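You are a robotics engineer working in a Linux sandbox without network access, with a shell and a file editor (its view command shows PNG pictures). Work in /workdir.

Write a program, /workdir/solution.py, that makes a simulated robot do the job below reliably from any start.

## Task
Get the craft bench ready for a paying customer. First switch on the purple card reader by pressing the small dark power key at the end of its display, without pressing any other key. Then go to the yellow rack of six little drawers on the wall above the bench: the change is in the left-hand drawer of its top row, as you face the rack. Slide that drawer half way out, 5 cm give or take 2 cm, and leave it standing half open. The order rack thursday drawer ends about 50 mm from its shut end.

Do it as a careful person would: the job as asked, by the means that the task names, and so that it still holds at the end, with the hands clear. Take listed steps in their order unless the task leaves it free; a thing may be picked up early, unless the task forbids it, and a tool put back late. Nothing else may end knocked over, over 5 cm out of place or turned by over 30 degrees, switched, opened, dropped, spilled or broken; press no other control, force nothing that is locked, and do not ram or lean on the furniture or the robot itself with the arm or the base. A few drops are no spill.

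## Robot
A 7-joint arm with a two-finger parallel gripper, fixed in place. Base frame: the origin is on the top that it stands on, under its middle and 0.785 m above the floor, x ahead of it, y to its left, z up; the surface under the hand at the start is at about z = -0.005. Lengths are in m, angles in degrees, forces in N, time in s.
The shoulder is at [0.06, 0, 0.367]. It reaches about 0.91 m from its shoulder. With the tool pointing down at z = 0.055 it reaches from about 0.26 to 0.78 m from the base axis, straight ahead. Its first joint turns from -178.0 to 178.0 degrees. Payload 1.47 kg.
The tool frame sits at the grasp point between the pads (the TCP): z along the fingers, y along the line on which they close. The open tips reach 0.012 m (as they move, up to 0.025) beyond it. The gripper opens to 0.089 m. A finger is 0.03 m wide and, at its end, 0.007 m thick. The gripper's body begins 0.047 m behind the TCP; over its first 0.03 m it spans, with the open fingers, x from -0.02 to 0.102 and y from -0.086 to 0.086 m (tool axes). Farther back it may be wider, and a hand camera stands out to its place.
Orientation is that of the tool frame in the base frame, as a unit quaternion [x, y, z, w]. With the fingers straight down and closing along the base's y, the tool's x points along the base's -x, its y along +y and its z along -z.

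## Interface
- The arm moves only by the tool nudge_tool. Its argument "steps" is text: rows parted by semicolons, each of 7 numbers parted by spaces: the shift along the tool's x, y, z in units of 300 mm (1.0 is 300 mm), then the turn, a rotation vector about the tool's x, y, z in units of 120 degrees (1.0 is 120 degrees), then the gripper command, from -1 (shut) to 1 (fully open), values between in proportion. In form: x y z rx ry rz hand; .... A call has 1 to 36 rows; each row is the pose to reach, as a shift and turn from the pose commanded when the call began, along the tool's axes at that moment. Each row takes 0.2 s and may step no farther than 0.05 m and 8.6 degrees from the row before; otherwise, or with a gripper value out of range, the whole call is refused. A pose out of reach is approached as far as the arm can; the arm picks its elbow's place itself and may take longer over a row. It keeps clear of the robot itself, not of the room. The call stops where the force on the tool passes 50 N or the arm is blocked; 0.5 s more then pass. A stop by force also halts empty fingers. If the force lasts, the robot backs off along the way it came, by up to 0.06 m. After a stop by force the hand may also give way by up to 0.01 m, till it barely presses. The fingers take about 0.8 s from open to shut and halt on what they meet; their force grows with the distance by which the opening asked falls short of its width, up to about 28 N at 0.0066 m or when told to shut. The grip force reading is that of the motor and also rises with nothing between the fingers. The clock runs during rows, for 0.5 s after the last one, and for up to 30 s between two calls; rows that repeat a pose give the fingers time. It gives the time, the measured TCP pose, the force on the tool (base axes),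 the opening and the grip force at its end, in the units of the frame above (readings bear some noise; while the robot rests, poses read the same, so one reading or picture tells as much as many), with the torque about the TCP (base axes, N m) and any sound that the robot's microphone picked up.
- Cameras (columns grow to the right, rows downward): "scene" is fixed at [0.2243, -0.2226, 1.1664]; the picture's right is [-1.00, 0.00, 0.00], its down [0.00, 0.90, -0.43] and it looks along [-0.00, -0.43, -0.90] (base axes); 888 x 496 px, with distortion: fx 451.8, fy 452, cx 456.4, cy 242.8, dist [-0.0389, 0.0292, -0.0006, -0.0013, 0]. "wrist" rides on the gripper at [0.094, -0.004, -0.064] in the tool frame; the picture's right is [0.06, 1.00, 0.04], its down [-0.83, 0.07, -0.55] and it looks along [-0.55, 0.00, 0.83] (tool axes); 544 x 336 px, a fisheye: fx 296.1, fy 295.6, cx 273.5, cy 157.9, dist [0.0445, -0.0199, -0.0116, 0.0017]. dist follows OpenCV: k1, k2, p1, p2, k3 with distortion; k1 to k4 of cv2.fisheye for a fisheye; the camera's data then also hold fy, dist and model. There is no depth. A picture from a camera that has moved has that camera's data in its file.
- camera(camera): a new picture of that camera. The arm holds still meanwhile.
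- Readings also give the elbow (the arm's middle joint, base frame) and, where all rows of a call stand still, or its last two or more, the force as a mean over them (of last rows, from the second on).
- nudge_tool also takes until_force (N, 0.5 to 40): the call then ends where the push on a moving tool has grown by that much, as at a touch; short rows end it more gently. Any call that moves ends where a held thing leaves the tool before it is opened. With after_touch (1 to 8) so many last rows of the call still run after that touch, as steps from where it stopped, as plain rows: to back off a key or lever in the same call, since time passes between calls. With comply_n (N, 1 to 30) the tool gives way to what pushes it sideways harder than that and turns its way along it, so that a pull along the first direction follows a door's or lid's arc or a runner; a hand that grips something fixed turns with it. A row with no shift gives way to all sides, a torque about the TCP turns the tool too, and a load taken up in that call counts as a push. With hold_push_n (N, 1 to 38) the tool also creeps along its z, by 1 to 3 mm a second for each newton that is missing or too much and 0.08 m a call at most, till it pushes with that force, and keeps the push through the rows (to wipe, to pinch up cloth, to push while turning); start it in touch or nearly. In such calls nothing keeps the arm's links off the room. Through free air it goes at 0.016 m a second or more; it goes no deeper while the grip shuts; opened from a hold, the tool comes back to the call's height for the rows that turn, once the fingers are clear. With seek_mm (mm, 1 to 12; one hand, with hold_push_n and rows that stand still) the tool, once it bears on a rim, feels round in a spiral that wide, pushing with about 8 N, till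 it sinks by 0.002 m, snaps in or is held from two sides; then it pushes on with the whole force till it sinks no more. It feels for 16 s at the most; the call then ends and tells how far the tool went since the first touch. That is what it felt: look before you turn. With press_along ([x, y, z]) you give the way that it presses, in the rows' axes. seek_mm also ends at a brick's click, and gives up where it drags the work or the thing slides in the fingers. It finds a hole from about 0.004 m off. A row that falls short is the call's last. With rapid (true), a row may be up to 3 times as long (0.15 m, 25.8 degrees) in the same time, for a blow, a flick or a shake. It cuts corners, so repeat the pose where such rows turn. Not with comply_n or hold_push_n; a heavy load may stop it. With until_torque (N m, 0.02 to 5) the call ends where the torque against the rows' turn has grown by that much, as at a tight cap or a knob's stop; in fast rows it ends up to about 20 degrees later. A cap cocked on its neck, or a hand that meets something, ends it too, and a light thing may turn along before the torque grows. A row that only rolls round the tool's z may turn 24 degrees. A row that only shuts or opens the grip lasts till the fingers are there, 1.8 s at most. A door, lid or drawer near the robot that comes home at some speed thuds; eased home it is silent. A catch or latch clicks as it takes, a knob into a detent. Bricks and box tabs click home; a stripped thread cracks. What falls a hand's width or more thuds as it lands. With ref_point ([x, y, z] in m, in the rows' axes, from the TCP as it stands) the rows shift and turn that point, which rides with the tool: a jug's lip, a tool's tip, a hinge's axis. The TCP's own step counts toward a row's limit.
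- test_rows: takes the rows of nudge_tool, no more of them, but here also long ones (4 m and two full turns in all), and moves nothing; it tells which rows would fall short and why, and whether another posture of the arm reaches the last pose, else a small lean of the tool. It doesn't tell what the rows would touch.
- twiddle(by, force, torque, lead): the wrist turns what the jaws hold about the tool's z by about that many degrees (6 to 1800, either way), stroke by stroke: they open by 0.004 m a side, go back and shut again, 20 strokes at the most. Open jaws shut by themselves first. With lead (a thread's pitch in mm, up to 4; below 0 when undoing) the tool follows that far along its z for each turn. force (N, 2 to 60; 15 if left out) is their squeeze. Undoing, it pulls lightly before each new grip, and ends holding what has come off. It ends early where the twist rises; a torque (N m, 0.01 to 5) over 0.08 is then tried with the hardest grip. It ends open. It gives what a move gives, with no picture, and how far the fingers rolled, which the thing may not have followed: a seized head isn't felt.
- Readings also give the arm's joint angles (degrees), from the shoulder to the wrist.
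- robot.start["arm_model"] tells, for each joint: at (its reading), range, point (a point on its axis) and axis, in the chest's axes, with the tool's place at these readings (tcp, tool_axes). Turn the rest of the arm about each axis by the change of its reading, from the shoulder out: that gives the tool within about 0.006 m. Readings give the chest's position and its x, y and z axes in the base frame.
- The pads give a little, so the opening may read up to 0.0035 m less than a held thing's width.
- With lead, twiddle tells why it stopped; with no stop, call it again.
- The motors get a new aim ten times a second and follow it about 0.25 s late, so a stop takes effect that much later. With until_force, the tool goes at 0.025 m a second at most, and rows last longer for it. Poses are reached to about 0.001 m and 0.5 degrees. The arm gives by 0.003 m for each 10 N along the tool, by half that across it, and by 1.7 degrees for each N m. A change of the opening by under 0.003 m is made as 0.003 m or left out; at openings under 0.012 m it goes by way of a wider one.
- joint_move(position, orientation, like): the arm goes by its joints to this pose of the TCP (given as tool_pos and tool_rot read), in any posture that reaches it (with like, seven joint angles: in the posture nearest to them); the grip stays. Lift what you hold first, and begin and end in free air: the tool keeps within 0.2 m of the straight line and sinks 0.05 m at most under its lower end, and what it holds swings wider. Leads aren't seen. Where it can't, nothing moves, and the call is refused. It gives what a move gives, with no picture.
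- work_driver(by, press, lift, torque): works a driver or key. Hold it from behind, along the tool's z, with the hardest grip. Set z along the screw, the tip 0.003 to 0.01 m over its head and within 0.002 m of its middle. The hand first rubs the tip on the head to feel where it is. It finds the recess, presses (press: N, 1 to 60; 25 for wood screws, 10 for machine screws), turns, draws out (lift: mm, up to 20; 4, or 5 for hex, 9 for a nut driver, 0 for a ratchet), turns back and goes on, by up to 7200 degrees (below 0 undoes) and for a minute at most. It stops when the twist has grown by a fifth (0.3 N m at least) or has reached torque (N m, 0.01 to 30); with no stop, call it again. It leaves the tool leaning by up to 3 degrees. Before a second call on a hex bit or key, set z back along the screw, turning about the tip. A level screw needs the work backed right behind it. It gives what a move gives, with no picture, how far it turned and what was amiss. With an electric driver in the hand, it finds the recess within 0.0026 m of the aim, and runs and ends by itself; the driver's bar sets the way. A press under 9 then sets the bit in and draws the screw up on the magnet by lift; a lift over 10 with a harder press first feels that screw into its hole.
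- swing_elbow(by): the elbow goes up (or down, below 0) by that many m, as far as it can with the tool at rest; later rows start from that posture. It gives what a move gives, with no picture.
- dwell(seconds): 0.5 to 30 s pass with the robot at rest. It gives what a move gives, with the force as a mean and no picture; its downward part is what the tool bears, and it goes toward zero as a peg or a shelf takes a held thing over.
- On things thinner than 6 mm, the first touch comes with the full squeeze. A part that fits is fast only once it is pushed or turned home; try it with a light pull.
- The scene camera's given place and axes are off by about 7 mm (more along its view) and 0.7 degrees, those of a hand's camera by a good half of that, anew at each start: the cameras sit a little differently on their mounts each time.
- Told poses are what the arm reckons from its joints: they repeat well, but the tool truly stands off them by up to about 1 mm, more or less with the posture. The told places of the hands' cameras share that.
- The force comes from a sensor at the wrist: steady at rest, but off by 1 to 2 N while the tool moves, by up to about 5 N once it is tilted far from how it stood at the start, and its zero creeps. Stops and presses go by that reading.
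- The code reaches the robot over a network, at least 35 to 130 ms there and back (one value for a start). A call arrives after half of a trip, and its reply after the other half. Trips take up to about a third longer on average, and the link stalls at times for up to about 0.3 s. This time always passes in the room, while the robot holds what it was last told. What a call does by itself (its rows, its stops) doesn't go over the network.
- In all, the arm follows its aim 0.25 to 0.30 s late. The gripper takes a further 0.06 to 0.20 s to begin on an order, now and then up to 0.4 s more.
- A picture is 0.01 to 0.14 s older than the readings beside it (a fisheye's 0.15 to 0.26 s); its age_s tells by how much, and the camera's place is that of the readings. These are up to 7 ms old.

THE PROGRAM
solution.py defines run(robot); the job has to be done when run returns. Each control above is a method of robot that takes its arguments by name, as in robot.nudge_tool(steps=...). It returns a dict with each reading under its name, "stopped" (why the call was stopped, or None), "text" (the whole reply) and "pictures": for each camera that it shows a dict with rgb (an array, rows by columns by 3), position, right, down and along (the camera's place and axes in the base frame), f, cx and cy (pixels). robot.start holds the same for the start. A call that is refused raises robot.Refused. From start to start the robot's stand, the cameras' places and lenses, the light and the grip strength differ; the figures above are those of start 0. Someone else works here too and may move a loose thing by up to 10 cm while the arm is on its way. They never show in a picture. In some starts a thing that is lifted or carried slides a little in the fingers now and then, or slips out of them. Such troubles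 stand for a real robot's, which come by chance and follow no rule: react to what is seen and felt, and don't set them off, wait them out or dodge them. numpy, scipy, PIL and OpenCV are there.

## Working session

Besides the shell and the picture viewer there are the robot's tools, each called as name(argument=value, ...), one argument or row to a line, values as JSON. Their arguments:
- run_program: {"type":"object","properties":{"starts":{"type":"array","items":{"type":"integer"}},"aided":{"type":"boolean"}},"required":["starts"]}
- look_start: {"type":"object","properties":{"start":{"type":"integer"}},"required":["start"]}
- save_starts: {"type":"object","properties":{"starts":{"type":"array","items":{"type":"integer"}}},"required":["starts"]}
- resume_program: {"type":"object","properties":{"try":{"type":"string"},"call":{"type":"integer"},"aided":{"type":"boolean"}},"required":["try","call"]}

Start 0 reads:
t: 0.0
tool_pos: [-0.028, -0.3705, 0.5705]
tool_rot: [0.0, 1.0, 0.001, 0.0]
ft_force: [0.0, 0.0, 0.0]
ft_torque: [0.0, 0.0, 0.0]
width: 0.0888
grip_force: 0.0
joint angles: [-106.7, -12.3, 2.7, 89.2, 0.6, 103.2, 76.1]
elbow: [0.066, 0.01, 0.664]
chest position: [0.0001, 0.0001, 0.367]
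chest axes: [[1.0, 0.0, 0.0], [0.0, 1.0, 0.0], [0.0, 0.0, 1.0]]
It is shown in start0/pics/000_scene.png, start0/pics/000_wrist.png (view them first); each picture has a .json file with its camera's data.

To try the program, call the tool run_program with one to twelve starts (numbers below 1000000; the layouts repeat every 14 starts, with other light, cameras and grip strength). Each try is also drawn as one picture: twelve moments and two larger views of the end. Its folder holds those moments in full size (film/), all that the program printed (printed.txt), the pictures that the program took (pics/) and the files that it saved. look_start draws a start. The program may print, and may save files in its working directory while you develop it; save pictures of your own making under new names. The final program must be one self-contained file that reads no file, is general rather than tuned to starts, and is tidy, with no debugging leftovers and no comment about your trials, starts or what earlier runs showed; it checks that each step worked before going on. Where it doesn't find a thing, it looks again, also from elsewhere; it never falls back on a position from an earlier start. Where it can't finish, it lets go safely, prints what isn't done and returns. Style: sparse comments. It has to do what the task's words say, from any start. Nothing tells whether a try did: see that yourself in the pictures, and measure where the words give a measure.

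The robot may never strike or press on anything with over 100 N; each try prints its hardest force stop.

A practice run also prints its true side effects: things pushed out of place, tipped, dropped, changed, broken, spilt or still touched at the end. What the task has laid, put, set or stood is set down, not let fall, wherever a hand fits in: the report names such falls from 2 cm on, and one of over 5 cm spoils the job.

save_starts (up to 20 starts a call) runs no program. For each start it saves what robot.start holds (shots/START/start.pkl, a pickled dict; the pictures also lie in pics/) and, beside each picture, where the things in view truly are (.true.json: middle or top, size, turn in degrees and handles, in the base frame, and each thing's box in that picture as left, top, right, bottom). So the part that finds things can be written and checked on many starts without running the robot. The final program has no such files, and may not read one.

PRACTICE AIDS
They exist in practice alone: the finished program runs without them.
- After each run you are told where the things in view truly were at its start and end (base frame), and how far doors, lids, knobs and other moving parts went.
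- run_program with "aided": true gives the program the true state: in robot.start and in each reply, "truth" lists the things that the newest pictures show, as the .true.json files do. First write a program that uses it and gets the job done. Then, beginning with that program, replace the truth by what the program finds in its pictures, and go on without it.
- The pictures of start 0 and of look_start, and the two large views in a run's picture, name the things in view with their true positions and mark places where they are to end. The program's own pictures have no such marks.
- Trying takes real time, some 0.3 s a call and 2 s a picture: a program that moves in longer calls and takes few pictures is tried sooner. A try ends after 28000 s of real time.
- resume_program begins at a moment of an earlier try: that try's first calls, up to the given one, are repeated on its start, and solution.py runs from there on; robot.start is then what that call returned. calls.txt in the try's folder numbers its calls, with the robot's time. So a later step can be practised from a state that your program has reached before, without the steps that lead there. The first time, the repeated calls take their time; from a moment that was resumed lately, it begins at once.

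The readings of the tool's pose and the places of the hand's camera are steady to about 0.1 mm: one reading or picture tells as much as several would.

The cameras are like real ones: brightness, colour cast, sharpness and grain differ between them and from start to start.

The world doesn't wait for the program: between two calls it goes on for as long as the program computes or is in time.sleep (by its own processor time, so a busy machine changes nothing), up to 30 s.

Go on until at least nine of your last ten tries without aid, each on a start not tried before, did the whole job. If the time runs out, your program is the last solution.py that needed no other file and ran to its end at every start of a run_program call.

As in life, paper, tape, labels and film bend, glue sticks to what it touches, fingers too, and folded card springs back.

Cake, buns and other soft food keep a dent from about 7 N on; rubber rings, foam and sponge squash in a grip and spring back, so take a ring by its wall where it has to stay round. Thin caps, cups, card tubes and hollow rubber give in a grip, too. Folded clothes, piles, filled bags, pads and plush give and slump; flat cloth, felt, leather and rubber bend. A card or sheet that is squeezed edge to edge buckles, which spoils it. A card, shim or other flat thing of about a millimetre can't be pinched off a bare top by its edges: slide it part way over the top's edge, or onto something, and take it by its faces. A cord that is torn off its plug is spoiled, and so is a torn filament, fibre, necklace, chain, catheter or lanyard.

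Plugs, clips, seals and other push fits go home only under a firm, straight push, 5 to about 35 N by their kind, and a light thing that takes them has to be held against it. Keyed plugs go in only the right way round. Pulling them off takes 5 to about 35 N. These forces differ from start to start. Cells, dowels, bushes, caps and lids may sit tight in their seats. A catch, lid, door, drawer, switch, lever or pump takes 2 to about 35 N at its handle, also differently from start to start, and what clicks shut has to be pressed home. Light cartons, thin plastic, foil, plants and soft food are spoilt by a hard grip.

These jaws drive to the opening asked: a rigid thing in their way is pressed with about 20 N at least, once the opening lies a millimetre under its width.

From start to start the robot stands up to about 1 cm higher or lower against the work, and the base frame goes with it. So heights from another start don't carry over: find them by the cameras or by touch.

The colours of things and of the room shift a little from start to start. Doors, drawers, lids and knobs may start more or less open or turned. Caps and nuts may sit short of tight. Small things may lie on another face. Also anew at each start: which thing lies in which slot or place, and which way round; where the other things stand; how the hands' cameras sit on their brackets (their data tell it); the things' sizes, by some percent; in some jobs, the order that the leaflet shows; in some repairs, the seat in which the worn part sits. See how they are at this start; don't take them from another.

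```bash
cd /workdir; ls -laR . | head -50; cat start0/pics/*.json; nproc; python3 -c "import cv2, scipy, numpy; print(cv2.__version__, scipy.__version__, numpy.__version__)"
```

```text
.:
total 16
drwxr-xr-x  4 agent agent 4096 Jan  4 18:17 .
drwxr-xr-x 22 root  root  4096 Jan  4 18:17 ..
drwxr-xr-x  2 agent agent 4096 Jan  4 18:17 pics
drwxr-xr-x  3 agent agent 4096 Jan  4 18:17 start0

./pics:
total 8
drwxr-xr-x 2 agent agent 4096 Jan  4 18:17 .
drwxr-xr-x 4 agent agent 4096 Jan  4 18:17 ..

./start0:
total 12
drwxr-xr-x 3 agent agent 4096 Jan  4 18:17 .
drwxr-xr-x 4 agent agent 4096 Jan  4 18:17 ..
drwxr-xr-x 2 agent agent 4096 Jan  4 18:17 pics

./start0/pics:
total 892
drwxr-xr-x 2 agent agent   4096 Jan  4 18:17 .
drwxr-xr-x 3 agent agent   4096 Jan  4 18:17 ..
-rw-r--r-- 1 agent agent    274 Jan  1  1970 000_scene.json
-rw-r--r-- 1 agent agent 616616 Jan  1  1970 000_scene.png
-rw-r--r-- 1 agent agent    277 Jan  1  1970 000_wrist.json
-rw-r--r-- 1 agent agent 276119 Jan  1  1970 000_wrist.png
{"position": [0.2243, -0.2226, 1.1664], "right": [-1.0, 0.0023, 0.0], "down": [0.002, 0.9034, -0.4288], "along": [-0.001, -0.4288, -0.9034], "f": 451.8, "cx": 456.4, "cy": 242.8, "fy": 452.0, "dist": [-0.0389, 0.0292, -0.0006, -0.0013, 0], "model": "radial", "age_s": 0.034}{"position": [-0.123, -0.3744, 0.6344], "right": [-0.0548, 0.9979, -0.0342], "down": [0.8308, 0.0646, 0.5527], "along": [0.5538, 0.0018, -0.8327], "f": 296.1, "cx": 273.5, "cy": 157.9, "fy": 295.6, "dist": [0.0445, -0.0199, -0.0116, 0.0017], "model": "fisheye", "age_s": 0.199}2
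4.12.0 1.16.1 2.3.5
```

View /workdir/start0/pics/000_scene.png

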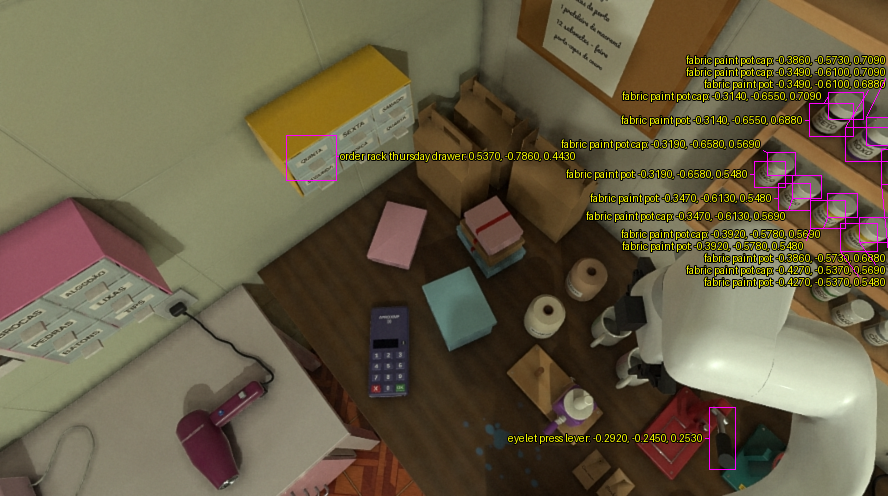

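View /workdir/start0/pics/000_wrist.png

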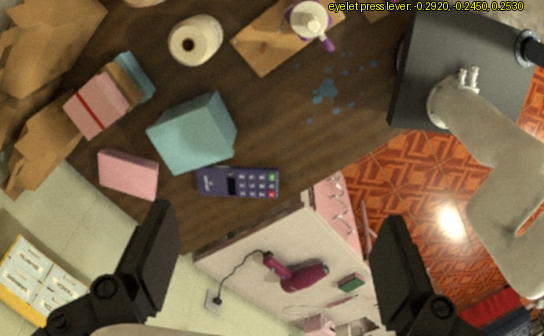

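save_starts(
  starts=[0,1,2,3,4,5,6,7,8,9,10,11,12,13,14,15,16,17,18,19],
)

```text
shots/0: start.pkl, pics/000_scene.true.json, pics/000_wrist.true.json
shots/1: start.pkl, pics/000_scene.true.json, pics/000_wrist.true.json
shots/2: start.pkl, pics/000_scene.true.json, pics/000_wrist.true.json
shots/3: start.pkl, pics/000_scene.true.json, pics/000_wrist.true.json
shots/4: start.pkl, pics/000_scene.true.json, pics/000_wrist.true.json
shots/5: start.pkl, pics/000_scene.true.json, pics/000_wrist.true.json
shots/6: start.pkl, pics/000_scene.true.json, pics/000_wrist.true.json
shots/7: start.pkl, pics/000_scene.true.json, pics/000_wrist.true.json
shots/8: start.pkl, pics/000_scene.true.json, pics/000_wrist.true.json
shots/9: start.pkl, pics/000_scene.true.json, pics/000_wrist.true.json
shots/10: start.pkl, pics/000_scene.true.json, pics/000_wrist.true.json
shots/11: start.pkl, pics/000_scene.true.json, pics/000_wrist.true.json
shots/12: start.pkl, pics/000_scene.true.json, pics/000_wrist.true.json
shots/13: start.pkl, pics/000_scene.true.json, pics/000_wrist.true.json
shots/14: start.pkl, pics/000_scene.true.json, pics/000_wrist.true.json
shots/15: start.pkl, pics/000_scene.true.json, pics/000_wrist.true.json
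shots/16: start.pkl, pics/000_scene.true.json, pics/000_wrist.true.json
shots/17: start.pkl, pics/000_scene.true.json, pics/000_wrist.true.json
shots/18: start.pkl, pics/000_scene.true.json, pics/000_wrist.true.json
shots/19: start.pkl, pics/000_scene.true.json, pics/000_wrist.true.json
```

```bash
cd /workdir; ls -R shots/0; cat shots/0/pics/000_scene.true.json | head -c 5000; echo; cat shots/0/pics/000_wrist.true.json; python3 -c "
import pickle
d=pickle.load(open('shots/0/start.pkl','rb'))
for k,v in d.items():
    if k=='pictures':
        for c,p in v.items(): print(c,{a:(b if a!='rgb' else b.shape) for a,b in p.items()})
    else: print(k,v)
"
```

```text
shots/0:
pics
start.pkl

shots/0/pics:
000_scene.json
000_scene.png
000_scene.true.json
000_wrist.json
000_wrist.png
000_wrist.true.json
{"time_s": 0.0, "things": [{"name": "order rack thursday drawer", "centre": [0.537, -0.786, 0.443], "handles": [[0.493, -0.737, 0.439]], "moves": "slides", "axis": [-0.67, 0.74, 0.0], "now": 0.0, "shut_open": [0.0, 0.101], "box": [286, 135, 336, 180]}, {"name": "fabric paint pot cap", "centre": [-0.347, -0.613, 0.569], "size": [0.037, 0.037, 0.012], "yaw": 111.0, "tilt": 0, "foot_top_z": [0.563, 0.575], "box": [792, 175, 821, 198]}, {"name": "fabric paint pot", "centre": [-0.347, -0.613, 0.548], "size": [0.036, 0.036, 0.047], "yaw": 111.0, "tilt": 0, "foot_top_z": [0.525, 0.572], "box": [778, 183, 810, 210]}, {"name": "fabric paint pot cap", "centre": [-0.319, -0.658, 0.569], "size": [0.037, 0.037, 0.012], "yaw": 111.0, "tilt": 0, "foot_top_z": [0.563, 0.575], "box": [767, 152, 795, 175]}, {"name": "fabric paint pot", "centre": [-0.319, -0.658, 0.548], "size": [0.036, 0.036, 0.047], "yaw": 111.0, "tilt": 0, "foot_top_z": [0.525, 0.572], "box": [754, 161, 785, 187]}, {"name": "fabric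 paint pot", "centre": [-0.349, -0.61, 0.688], "size": [0.036, 0.036, 0.047], "yaw": 123.0, "tilt": 0, "foot_top_z": [0.665, 0.712], "box": [845, 127, 891, 161]}, {"name": "fabric paint pot cap", "centre": [-0.392, -0.578, 0.569], "size": [0.037, 0.037, 0.012], "yaw": 121.0, "tilt": 0, "foot_top_z": [0.563, 0.575], "box": [827, 193, 857, 217]}, {"name": "fabric paint pot", "centre": [-0.392, -0.578, 0.548], "size": [0.036, 0.036, 0.047], "yaw": 121.0, "tilt": 0, "foot_top_z": [0.525, 0.572], "box": [810, 200, 845, 228]}, {"name": "fabric paint pot", "centre": [-0.314, -0.655, 0.688], "size": [0.036, 0.036, 0.047], "yaw": 123.0, "tilt": 0, "foot_top_z": [0.665, 0.712], "box": [809, 103, 853, 136]}, {"name": "fabric paint pot cap", "centre": [-0.349, -0.61, 0.709], "size": [0.037, 0.037, 0.012], "yaw": 123.0, "tilt": 0, "foot_top_z": [0.703, 0.715], "box": [866, 117, 904, 145]}, {"name": "fabric paint pot cap", "centre": [-0.314, -0.655, 0.709], "size": [0.037, 0.037, 0.012], "yaw": 123.0, "tilt": 0, "foot_top_z": [0.703, 0.715], "box": [828, 92, 863, 119]}, {"name": "fabric paint pot", "centre": [-0.386, -0.573, 0.688], "size": [0.036, 0.036, 0.047], "yaw": 143.0, "tilt": 0, "foot_top_z": [0.665, 0.712], "box": [881, 149, 914, 184]}, {"name": "eyelet press lever", "centre": [-0.292, -0.245, 0.253], "handles": [[-0.272, -0.228, 0.286]], "moves": "turns", "axis": [-0.67, 0.74, 0.0], "pivot": [-0.351, -0.298, 0.153], "now": -0.0, "shut_open": [0.0, 50.0], "box": [709, 407, 735, 469]}, {"name": "fabric paint pot cap", "centre": [-0.427, -0.537, 0.569], "size": [0.037, 0.037, 0.012], "yaw": 120.0, "tilt": 0, "foot_top_z": [0.563, 0.575], "box": [859, 217, 891, 242]}, {"name": "fabric paint pot", "centre": [-0.427, -0.537, 0.548], "size": [0.036, 0.036, 0.047], "yaw": 120.0, "tilt":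 0, "foot_top_z": [0.525, 0.572], "box": [840, 223, 877, 251]}, {"name": "fabric paint pot cap", "centre": [-0.386, -0.573, 0.709], "size": [0.037, 0.037, 0.012], "yaw": 143.0, "tilt": 0, "foot_top_z": [0.703, 0.715], "box": [906, 144, 914, 163]}]}
{"time_s": 0.0, "things": [{"name": "order rack thursday drawer", "centre": [0.537, -0.786, 0.443], "handles": [[0.493, -0.737, 0.439]], "moves": "slides", "axis": [-0.67, 0.74, 0.0], "now": 0.0, "shut_open": [0.0, 0.101]}, {"name": "fabric paint pot cap", "centre": [-0.347, -0.613, 0.569], "size": [0.037, 0.037, 0.012], "yaw": 111.0, "tilt": 0, "foot_top_z": [0.563, 0.575]}, {"name": "fabric paint pot", "centre": [-0.347, -0.613, 0.548], "size": [0.036, 0.036, 0.047], "yaw": 111.0, "tilt": 0, "foot_top_z": [0.525, 0.572]}, {"name": "fabric paint pot cap", "centre": [-0.319, -0.658, 0.569], "size": [0.037, 0.037, 0.012], "yaw": 111.0, "tilt": 0, "foot_top_z": [0.563, 0.575]}, {"name": "fabric paint pot", "centre": [-0.319, -0.658, 0.548], "size": [0.036, 0.036, 0.047], "yaw": 111.0, "tilt": 0, "foot_top_z": [0.525, 0.572]}, {"name": "fabric paint pot", "centre": [-0.349, -0.61, 0.688], "size": [0.036, 0.036, 0.047], "yaw": 123.0, "tilt": 0, "foot_top_z": [0.665, 0.712]}, {"name": "fabric paint pot cap", "centre": [-0.392, -0.578, 0.569], "size": [0.037, 0.037, 0.012], "yaw": 121.0, "tilt": 0, "foot_top_z": [0.563, 0.575]}, {"name": "fabric paint pot", "centre": [-0.392, -0.578, 0.548], "size": [0.036, 0.036, 0.047], "yaw": 121.0, "tilt": 0, "foot_top_z": [0.525, 0.572]}, {"name": "fabric paint pot", "centre": [-0.314, -0.655, 0.688], "size": [0.036, 0.036, 0.047], "yaw": 123.0, "tilt": 0, "foot_top_z": [0.665, 0.712]}, {"name": "fabric paint pot cap", "centre": [-0.349, -0.61, 0.709], "size": [0.037, 0.037, 0.012], "yaw": 123.0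, "tilt": 0, "foot_top_z": [0.703, 0.715]}, {"name": "fabric paint pot cap", "centre": [-0.314, -0.655, 0.709], "size": [0.037, 0.037, 0.012], "yaw": 123.0, "tilt": 0, "foot_top_z": [0.703, 0.715]}, {"name": "fabric paint pot", "centre": [-0.386, -0.573, 0.688], "size": [0.036, 0.036, 0.047], "yaw": 143.0, "tilt": 0, "foot_top_z": [0.665, 0.712]}, {"name": "eyelet press lever", "centre": [-0.292, -0.245, 0.253], "handles": [[-0.272, -0.228, 0.286]], "moves": "turns", "axis": [-0.67, 0.74, 0.0], "pivot": [-0.351, -0.298, 0.153], "now": -0.0, "shut_open": [0.0, 50.0], "box": [329, -150, 459, -83]}, {"name": "fabric paint pot cap", "centre": [-0.427, -0.537, 0.569], "size": [0.037, 0.037, 0.012], "yaw": 120.0, "tilt": 0, "foot_top_z": [0.563, 0.575]}, {"name": "fabric paint pot", "centre": [-0.427, -0.537, 0.548], "size": [0.036, 0.036, 0.047], "yaw": 120.0, "tilt": 0, "foot_top_z": [0.525, 0.572]}, {"name": "fabric paint pot cap", "centre": [-0.386, -0.573, 0.709], "size": [0.037, 0.037, 0.012], "yaw": 143.0, "tilt": 0, "foot_top_z": [0.703, 0.715]}]}stopped None
text t: 0.0
tool_pos: [-0.028, -0.3705, 0.5705]
tool_rot: [0.0, 1.0, 0.001, 0.0]
ft_force: [0.0, 0.0, 0.0]
ft_torque: [0.0, 0.0, 0.0]
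width: 0.0888
grip_force: 0.0
joint angles: [-106.7, -12.3, 2.7, 89.2, 0.6, 103.2, 76.1]
elbow: [0.066, 0.01, 0.664]
chest position: [0.0001, 0.0001, 0.367]
chest axes: [[1.0, 0.0, 0.0], [0.0, 1.0, 0.0], [0.0, 0.0, 1.0]]
t 0.0
tool_pos [-0.028, -0.3705, 0.5705]
tool_rot [0.0, 1.0, 0.001, 0.0]
ft_force [0.0, 0.0, 0.0]
ft_torque [0.0, 0.0, 0.0]
width 0.0888
grip_force 0.0
joint angles [-106.7, -12.3, 2.7, 89.2, 0.6, 103.2, 76.1]
elbow [0.066, 0.01, 0.664]
chest position [0.0001, 0.0001, 0.367]
chest axes [[1.0, 0.0, 0.0], [0.0, 1.0, 0.0], [0.0, 0.0, 1.0]]
scene {'position': array([ 0.2243, -0.2226,  1.1664]), 'right': array([-1.    ,  0.0023,  0.    ]), 'down': array([ 0.002 ,  0.9034, -0.4288]), 'along': array([-0.001 , -0.4288, -0.9034]), 'f': 451.8, 'cx': 456.4, 'cy': 242.8, 'fy': 452.0, 'dist': array([-0.0389,  0.0292, -0.0006, -0.0013,  0.    ]), 'model': 'radial', 'age_s': 0.034, 'rgb': (496, 888, 3)}
wrist {'position': array([-0.123 , -0.3744,  0.6344]), 'right': array([-0.0548,  0.9979, -0.0342]), 'down': array([0.8308, 0.0646, 0.5527]), 'along': array([ 0.5538,  0.0018, -0.8327]), 'f': 296.1, 'cx': 273.5, 'cy': 157.9, 'fy': 295.6, 'dist': array([ 0.0445, -0.0199, -0.0116,  0.0017]), 'model': 'fisheye', 'age_s': 0.199, 'rgb': (336, 544, 3)}
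arm_model {'at': [-106.66, -12.28, 2.66, 89.16, 0.59, 103.17, 76.11], 'range': [[-175.0, 175.0], [-116.0, 118.0], [-175.0, 175.0], [-3.0, 181.0], [-175.0, 175.0], [-95.0, 178.0], [-175.0, 175.0]], 'point': [[0.06, 0.0, 0.0], [0.06, 0.0, 0.0], [0.0779, 0.0597, 0.2863], [0.0655, 0.0099, 0.2975], [-0.0098, -0.297, 0.4506], [-0.0098, -0.297, 0.4506], [-0.0281, -0.3706, 0.3536]], 'axis': [[0.0, 0.0, 1.0], [0.958, -0.2868, 0.0], [0.061, 0.2038, 0.9771], [0.97, -0.2431, -0.0099], [-0.2346, -0.9453, 0.2268], [0.9706, -0.2408, 0.0002], [0.0004, 0.001, -1.0]], 'slides': [False, False, False, False, False, False, False], 'tcp': [-0.028, -0.3705, 0.2038], 'tool_axes': [[-1.0, 0.0008, -0.0004], [0.0008, 1.0, 0.001], [0.0004, 0.001, -1.0]]}
```

```bash
cd /workdir; mkdir -p w; cat > w/mont.py <<'E'
import pickle,cv2,numpy as np,json
for g in range(0,14,4):
    ims=[]
    for s in range(g,g+4):
        d=pickle.load(open(f'shots/{s}/start.pkl','rb'))
        im=d['pictures']['scene']['rgb'][:,:,::-1].copy()
        cv2.putText(im,str(s),(10,30),0,1,(0,0,255),2)
        ims.append(cv2.resize(im,(888,496)))
    cv2.imwrite(f'w/m{g}.png',np.vstack([np.hstack(ims[:2]),np.hstack(ims[2:])]))
for s in range(20):
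    d=pickle.load(open(f'shots/{s}/start.pkl','rb'))
    p=d['pictures']['scene']
    print(s,d['tool_pos'],d['tool_rot'],d['joint angles'],p['position'],p['along'],p['f'],p['rgb'].shape,d['pictures']['wrist']['rgb'].shape,d['pictures']['wrist']['f'])
    for t in json.load(open(f'shots/{s}/pics/000_scene.true.json'))['things']:
        if 'paint' not in t['name']: print('    ',t)
E
python3 w/mont.py
```

```text
0 [-0.028, -0.3705, 0.5705] [0.0, 1.0, 0.001, 0.0] [-106.7, -12.3, 2.7, 89.2, 0.6, 103.2, 76.1] [ 0.2243 -0.2226  1.1664] [-0.001  -0.4288 -0.9034] 451.8 (496, 888, 3) (336, 544, 3) 296.1
     {'name': 'order rack thursday drawer', 'centre': [0.537, -0.786, 0.443], 'handles': [[0.493, -0.737, 0.439]], 'moves': 'slides', 'axis': [-0.67, 0.74, 0.0], 'now': 0.0, 'shut_open': [0.0, 0.101], 'box': [286, 135, 336, 180]}
     {'name': 'eyelet press lever', 'centre': [-0.292, -0.245, 0.253], 'handles': [[-0.272, -0.228, 0.286]], 'moves': 'turns', 'axis': [-0.67, 0.74, 0.0], 'pivot': [-0.351, -0.298, 0.153], 'now': -0.0, 'shut_open': [0.0, 50.0], 'box': [709, 407, 735, 469]}
1 [-0.0309, -0.3584, 0.5526] [-0.001, 1.0, 0.001, 0.0] [-109.3, -15.9, 3.9, 95.7, 1.1, 100.2, 74.5] [ 0.4593 -0.6869  1.207 ] [-0.2342  0.2045 -0.9505] 414.2 (496, 888, 3) (336, 544, 3) 279.7
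     {'name': 'order rack thursday drawer', 'centre': [0.572, -0.738, 0.448], 'handles': [[0.524, -0.693, 0.443]], 'moves': 'slides', 'axis': [-0.72, 0.69, 0.0], 'now': 0.0, 'shut_open': [0.0, 0.101], 'box': [427, 414, 486, 432]}
     {'name': 'eyelet press lever', 'centre': [-0.296, -0.262, 0.257], 'handles': [[-0.278, -0.244, 0.29]], 'moves': 'turns', 'axis': [-0.72, 0.69, 0.0], 'pivot': [-0.351, -0.32, 0.157], 'now': -0.0, 'shut_open': [0.0, 50.0], 'box': [347, 70, 375, 105]}
     {'name': 'cord winder spindle', 'centre': [-0.061, -0.327, 0.13], 'moves': 'turns', 'axis': [0.0, 0.0, 1.0], 'pivot': [-0.061, -0.327, 0.099], 'now': 0.0, 'shut_open': [0.0, 360.0], 'box': [398, 153, 421, 181]}
2 [0.3286, -0.213, 0.587] [0.001, 1.0, 0.0, 0.001] [-41.7, -17.9, 2.4, 91.4, 0.8, 106.5, 140.9] [ 0.7615 -0.4587  1.1486] [-0.4972 -0.0546 -0.8659] 646.4 (496, 888, 3) (336, 544, 3) 284.3
     {'name': 'card reader power key', 'centre': [0.361, -0.489, 0.019], 'handles': [[0.361, -0.489, 0.022]], 'moves': 'slides', 'axis': [0.0, 0.0, -1.0], 'now': -0.0, 'shut_open': [0.0, 0.002], 'box': [469, 361, 476, 368]}
     {'name': 'order rack thursday drawer', 'centre': [0.552, -0.764, 0.445], 'handles': [[0.507, -0.716, 0.441]], 'moves': 'slides', 'axis': [-0.69, 0.72, 0.0], 'now': 0.0, 'shut_open': [0.0, 0.101], 'box': [227, 303, 283, 385]}
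3 [0.307, -0.0918, 0.6606] [0.002, 1.0, -0.001, 0.001] [-42.5, -22.8, 12.4, 79.5, 5.6, 122.6, 152.2] [ 0.8086 -0.3558  1.1771] [-0.5099 -0.0664 -0.8577] 627.4 (496, 888, 3) (336, 544, 3) 279.8
     {'name': 'card reader power key', 'centre': [0.383, -0.419, 0.012], 'handles': [[0.383, -0.419, 0.015]], 'moves': 'slides', 'axis': [0.0, 0.0, -1.0], 'now': -0.0, 'shut_open': [0.0, 0.002], 'box': [446, 360, 452, 366]}
     {'name': 'order rack thursday drawer', 'centre': [0.582, -0.723, 0.439], 'handles': [[0.536, -0.676, 0.434]], 'moves': 'slides', 'axis': [-0.7, 0.71, 0.0], 'now': 0.0, 'shut_open': [0.0, 0.101], 'box': [195, 300, 244, 374]}
4 [0.1353, -0.2901, 0.6542] [-0.001, 1.0, -0.001, 0.0] [-80.7, -17.0, 3.5, 77.0, 1.1, 119.8, 103.1] [ 0.4574 -0.4228  1.2162] [-0.1934 -0.0942 -0.9766] 640.0 (496, 888, 3) (336, 544, 3) 292.3
     {'name': 'card reader power key', 'centre': [0.389, -0.422, 0.015], 'handles': [[0.389, -0.422, 0.018]], 'moves': 'slides', 'axis': [0.0, 0.0, -1.0], 'now': -0.0, 'shut_open': [0.0, 0.002], 'box': [481, 347, 487, 354]}
     {'name': 'order rack thursday drawer', 'centre': [0.574, -0.689, 0.442], 'handles': [[0.526, -0.643, 0.437]], 'moves': 'slides', 'axis': [-0.72, 0.69, 0.0], 'now': 0.0, 'shut_open': [0.0, 0.101], 'box': [243, 318, 288, 399]}
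5 [0.3884, -0.1054, 0.6086] [0.0, 1.0, 0.0, 0.0] [-51.7, -17.1, 24.3, 84.5, 7.5, 110.9, 154.3] [ 0.4241 -0.4837  1.2225] [ 0.0141 -0.0384 -0.9992] 646.4 (496, 888, 3) (336, 544, 3) 264.7
     {'name': 'card reader power key', 'centre': [0.392, -0.418, 0.014], 'handles': [[0.392, -0.418, 0.017]], 'moves': 'slides', 'axis': [0.0, 0.0, -1.0], 'now': -0.0, 'shut_open': [0.0, 0.002], 'box': [375, 232, 381, 238]}
     {'name': 'order rack thursday drawer', 'centre': [0.599, -0.721, 0.441], 'handles': [[0.553, -0.674, 0.436]], 'moves': 'slides', 'axis': [-0.71, 0.71, 0.0], 'now': 0.0, 'shut_open': [0.0, 0.101], 'box': [589, 244, 617, 325]}
6 [0.1016, -0.3786, 0.5877] [0.0, 1.0, -0.002, 0.0] [-85.9, -10.8, 1.8, 84.7, 0.3, 106.0, 96.0] [ 0.5129 -0.2856  1.1346] [-0.3021 -0.3565 -0.8841] 627.4 (496, 888, 3) (336, 544, 3) 275.9
     {'name': 'card reader power key', 'centre': [0.313, -0.494, 0.015], 'handles': [[0.313, -0.494, 0.018]], 'moves': 'slides', 'axis': [0.0, 0.0, -1.0], 'now': -0.0, 'shut_open': [0.0, 0.002], 'box': [454, 407, 460, 413]}
     {'name': 'order rack thursday drawer', 'centre': [0.469, -0.801, 0.442], 'handles': [[0.428, -0.75, 0.437]], 'moves': 'slides', 'axis': [-0.62, 0.78, 0.0], 'now': 0.0, 'shut_open': [0.0, 0.101], 'box': [230, 182, 276, 268]}
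7 [0.0517, -0.3165, 0.6447] [0.001, 1.0, 0.0, 0.001] [-100.0, -15.3, 5.8, 77.4, 1.9, 117.9, 86.6] [ 0.3512 -0.66    1.2401] [-0.0149  0.2481 -0.9686] 631.9 (496, 888, 3) (336, 544, 3) 279.2
     {'name': 'card reader power key', 'centre': [0.435, -0.44, 0.02], 'handles': [[0.435, -0.44, 0.023]], 'moves': 'slides', 'axis': [0.0, 0.0, -1.0], 'now': -0.0, 'shut_open': [0.0, 0.002], 'box': [501, 300, 507, 306]}
     {'name': 'order rack thursday drawer', 'centre': [0.621, -0.717, 0.447], 'handles': [[0.573, -0.672, 0.442]], 'moves': 'slides', 'axis': [-0.73, 0.68, 0.0], 'now': 0.0, 'shut_open': [0.0, 0.101], 'box': [612, 409, 680, 470]}
8 [0.3871, -0.0623, 0.5768] [-0.001, 1.0, 0.0, 0.001] [-101.1, -45.3, 43.3, 92.4, 34.0, 119.0, 130.5] [ 0.6598 -0.2292  1.2   ] [-0.3333 -0.2169 -0.9175] 615.0 (496, 888, 3) (336, 544, 3) 295.5
     {'name': 'card reader power key', 'centre': [0.415, -0.419, 0.021], 'handles': [[0.415, -0.419, 0.024]], 'moves': 'slides', 'axis': [0.0, 0.0, -1.0], 'now': -0.0, 'shut_open': [0.0, 0.002], 'box': [438, 337, 444, 343]}
     {'name': 'order rack thursday drawer', 'centre': [0.58, -0.685, 0.447], 'handles': [[0.532, -0.64, 0.443]], 'moves': 'slides', 'axis': [-0.74, 0.68, 0.0], 'now': 0.0, 'shut_open': [0.0, 0.101], 'box': [229, 198, 261, 280]}
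9 [0.2303, -0.3169, 0.5887] [0.001, 1.0, 0.001, 0.0] [-65.7, -14.5, 3.0, 88.0, 0.8, 106.6, 117.5] [ 0.4946 -0.4544  1.1936] [-0.1207 -0.0086 -0.9927] 659.4 (496, 888, 3) (336, 544, 3) 293.6
     {'name': 'card reader power key', 'centre': [0.424, -0.379, 0.013], 'handles': [[0.424, -0.379, 0.016]], 'moves': 'slides', 'axis': [0.0, 0.0, -1.0], 'now': -0.0, 'shut_open': [0.0, 0.002], 'box': [464, 300, 471, 307]}
     {'name': 'order rack thursday drawer', 'centre': [0.634, -0.638, 0.44], 'handles': [[0.582, -0.597, 0.435]], 'moves': 'slides', 'axis': [-0.78, 0.62, 0.0], 'now': 0.0, 'shut_open': [0.0, 0.101], 'box': [242, 389, 318, 457]}
10 [0.2677, -0.1763, 0.6516] [0.001, 1.0, -0.001, 0.001] [-39.6, -21.8, -0.4, 81.5, -0.2, 120.3, 140.0] [ 0.4994 -0.5114  1.238 ] [-0.1091  0.0895 -0.99  ] 391.9 (496, 888, 3) (336, 544, 3) 277.7
     {'name': 'order rack thursday drawer', 'centre': [0.624, -0.74, 0.44], 'handles': [[0.577, -0.695, 0.435]], 'moves': 'slides', 'axis': [-0.72, 0.69, 0.0], 'now': 0.0, 'shut_open': [0.0, 0.101], 'box': [346, 396, 400, 416]}
11 [0.3876, -0.0517, 0.5848] [0.0, 1.0, 0.001, -0.001] [-100.5, -44.4, 43.4, 90.1, 33.9, 120.7, 132.4] [ 0.7024 -0.3676  1.2046] [-0.4032 -0.0267 -0.9147] 679.4 (496, 888, 3) (336, 544, 3) 280.1
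     {'name': 'card reader power key', 'centre': [0.411, -0.434, 0.017], 'handles': [[0.411, -0.434, 0.02]], 'moves': 'slides', 'axis': [0.0, 0.0, -1.0], 'now': -0.0, 'shut_open': [0.0, 0.002], 'box': [388, 366, 395, 372]}
     {'name': 'order rack thursday drawer', 'centre': [0.575, -0.695, 0.444], 'handles': [[0.527, -0.65, 0.439]], 'moves': 'slides', 'axis': [-0.73, 0.68, 0.0], 'now': 0.0, 'shut_open': [0.0, 0.101], 'box': [139, 331, 205, 406]}
12 [0.3471, -0.1812, 0.6218] [0.0, 1.0, 0.0, 0.0] [-45.6, -14.7, 9.8, 81.4, 2.7, 113.0, 144.9] [ 0.5967 -0.4586  1.1837] [-0.2074  0.0899 -0.9741] 584.0 (496, 888, 3) (336, 544, 3) 274.5
     {'name': 'card reader power key', 'centre': [0.468, -0.37, 0.014], 'handles': [[0.468, -0.37, 0.017]], 'moves': 'slides', 'axis': [0.0, 0.0, -1.0], 'now': -0.0, 'shut_open': [0.0, 0.002], 'box': [469, 305, 474, 311]}
     {'name': 'order rack thursday drawer', 'centre': [0.642, -0.626, 0.44], 'handles': [[0.59, -0.585, 0.436]], 'moves': 'slides', 'axis': [-0.79, 0.62, 0.0], 'now': 0.0, 'shut_open': [0.0, 0.101], 'box': [310, 412, 394, 448]}
13 [0.2559, -0.2969, 0.5808] [0.0, 1.0, 0.0, -0.001] [-61.2, -16.0, 3.5, 90.8, 1.0, 105.3, 122.4] [ 0.5375 -0.4938  1.2007] [-0.1537 -0.0335 -0.9876] 627.4 (496, 888, 3) (336, 544, 3) 302.9
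     {'name': 'card reader power key', 'centre': [0.428, -0.451, 0.016], 'handles': [[0.428, -0.451, 0.019]], 'moves': 'slides', 'axis': [0.0, 0.0, -1.0], 'now': -0.0, 'shut_open': [0.0, 0.002], 'box': [472, 286, 478, 293]}
     {'name': 'order rack thursday drawer', 'centre': [0.65, -0.726, 0.443], 'handles': [[0.602, -0.681, 0.438]], 'moves': 'slides', 'axis': [-0.73, 0.69, 0.0], 'now': 0.0, 'shut_open': [0.0, 0.101], 'box': [235, 327, 292, 400]}
14 [0.2985, -0.1164, 0.6486] [0.001, 1.0, 0.0, 0.0] [-41.7, -23.8, 8.8, 83.2, 4.1, 120.3, 148.4] [ 0.3688 -0.751   1.2045] [ 0.0794  0.4198 -0.9041] 469.5 (496, 888, 3) (336, 544, 3) 280.6
     {'name': 'order rack thursday drawer', 'centre': [0.537, -0.786, 0.443], 'handles': [[0.493, -0.737, 0.439]], 'moves': 'slides', 'axis': [-0.67, 0.74, 0.0], 'now': 0.0, 'shut_open': [0.0, 0.101], 'box': [521, 400, 563, 457]}
15 [0.0618, -0.3144, 0.6169] [0.0, 1.0, 0.0, 0.0] [-93.4, -19.5, 2.4, 86.9, 0.9, 112.6, 89.3] [ 0.4387 -0.6406  1.2098] [-0.1816  0.18   -0.9668] 435.1 (496, 888, 3) (336, 544, 3) 295.6
     {'name': 'order rack thursday drawer', 'centre': [0.572, -0.738, 0.448], 'handles': [[0.524, -0.693, 0.443]], 'moves': 'slides', 'axis': [-0.72, 0.69, 0.0], 'now': 0.0, 'shut_open': [0.0, 0.101], 'box': [409, 414, 471, 433]}
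16 [0.273, -0.25, 0.576] [-0.001, 1.0, 0.0, 0.0] [-55.9, -21.5, 4.3, 96.3, 1.6, 105.1, 128.5] [ 0.5722 -0.2806  1.1612] [-0.2556 -0.3674 -0.8942] 652.9 (496, 888, 3) (336, 544, 3) 290.2
     {'name': 'card reader power key', 'centre': [0.361, -0.489, 0.019], 'handles': [[0.361, -0.489, 0.022]], 'moves': 'slides', 'axis': [0.0, 0.0, -1.0], 'now': -0.0, 'shut_open': [0.0, 0.002], 'box': [465, 376, 472, 382]}
     {'name': 'order rack thursday drawer', 'centre': [0.552, -0.764, 0.445], 'handles': [[0.507, -0.716, 0.441]], 'moves': 'slides', 'axis': [-0.69, 0.72, 0.0], 'now': 0.0, 'shut_open': [0.0, 0.101], 'box': [247, 159, 292, 249]}
17 [-0.024, -0.3906, 0.5763] [0.0, 1.0, 0.0, 0.0] [-104.2, -8.1, 1.8, 84.0, 0.3, 104.1, 77.6] [ 0.3893 -0.5775  1.2161] [-0.1209  0.134  -0.9836] 359.7 (496, 888, 3) (336, 544, 3) 298.8
     {'name': 'order rack thursday drawer', 'centre': [0.582, -0.723, 0.439], 'handles': [[0.536, -0.676, 0.434]], 'moves': 'slides', 'axis': [-0.7, 0.71, 0.0], 'now': 0.0, 'shut_open': [0.0, 0.101], 'box': [446, 395, 495, 413]}
18 [0.0121, -0.3917, 0.5879] [-0.001, 1.0, 0.0, -0.001] [-99.7, -7.9, 2.4, 81.6, 0.3, 106.3, 82.7] [ 0.3911 -0.6334  1.1962] [-0.1363  0.1671 -0.9765] 497.6 (496, 888, 3) (336, 544, 3) 308.9
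     {'name': 'order rack thursday drawer', 'centre': [0.574, -0.689, 0.442], 'handles': [[0.526, -0.643, 0.437]], 'moves': 'slides', 'axis': [-0.72, 0.69, 0.0], 'now': 0.0, 'shut_open': [0.0, 0.101], 'box': [460, 403, 532, 429]}
19 [0.1464, -0.3629, 0.612] [0.001, 1.0, 0.0, 0.0] [-66.0, -9.4, -8.7, 78.4, -1.5, 110.9, 104.9] [ 0.6536 -0.5151  1.1627] [-0.4284 -0.0253 -0.9032] 623.1 (496, 888, 3) (336, 544, 3) 287.7
     {'name': 'card reader power key', 'centre': [0.392, -0.418, 0.014], 'handles': [[0.392, -0.418, 0.017]], 'moves': 'slides', 'axis': [0.0, 0.0, -1.0], 'now': -0.0, 'shut_open': [0.0, 0.002], 'box': [492, 404, 498, 410]}
     {'name': 'order rack thursday drawer', 'centre': [0.599, -0.721, 0.441], 'handles': [[0.553, -0.674, 0.436]], 'moves': 'slides', 'axis': [-0.71, 0.71, 0.0], 'now': 0.0, 'shut_open': [0.0, 0.101], 'box': [251, 421, 314, 497]}
```

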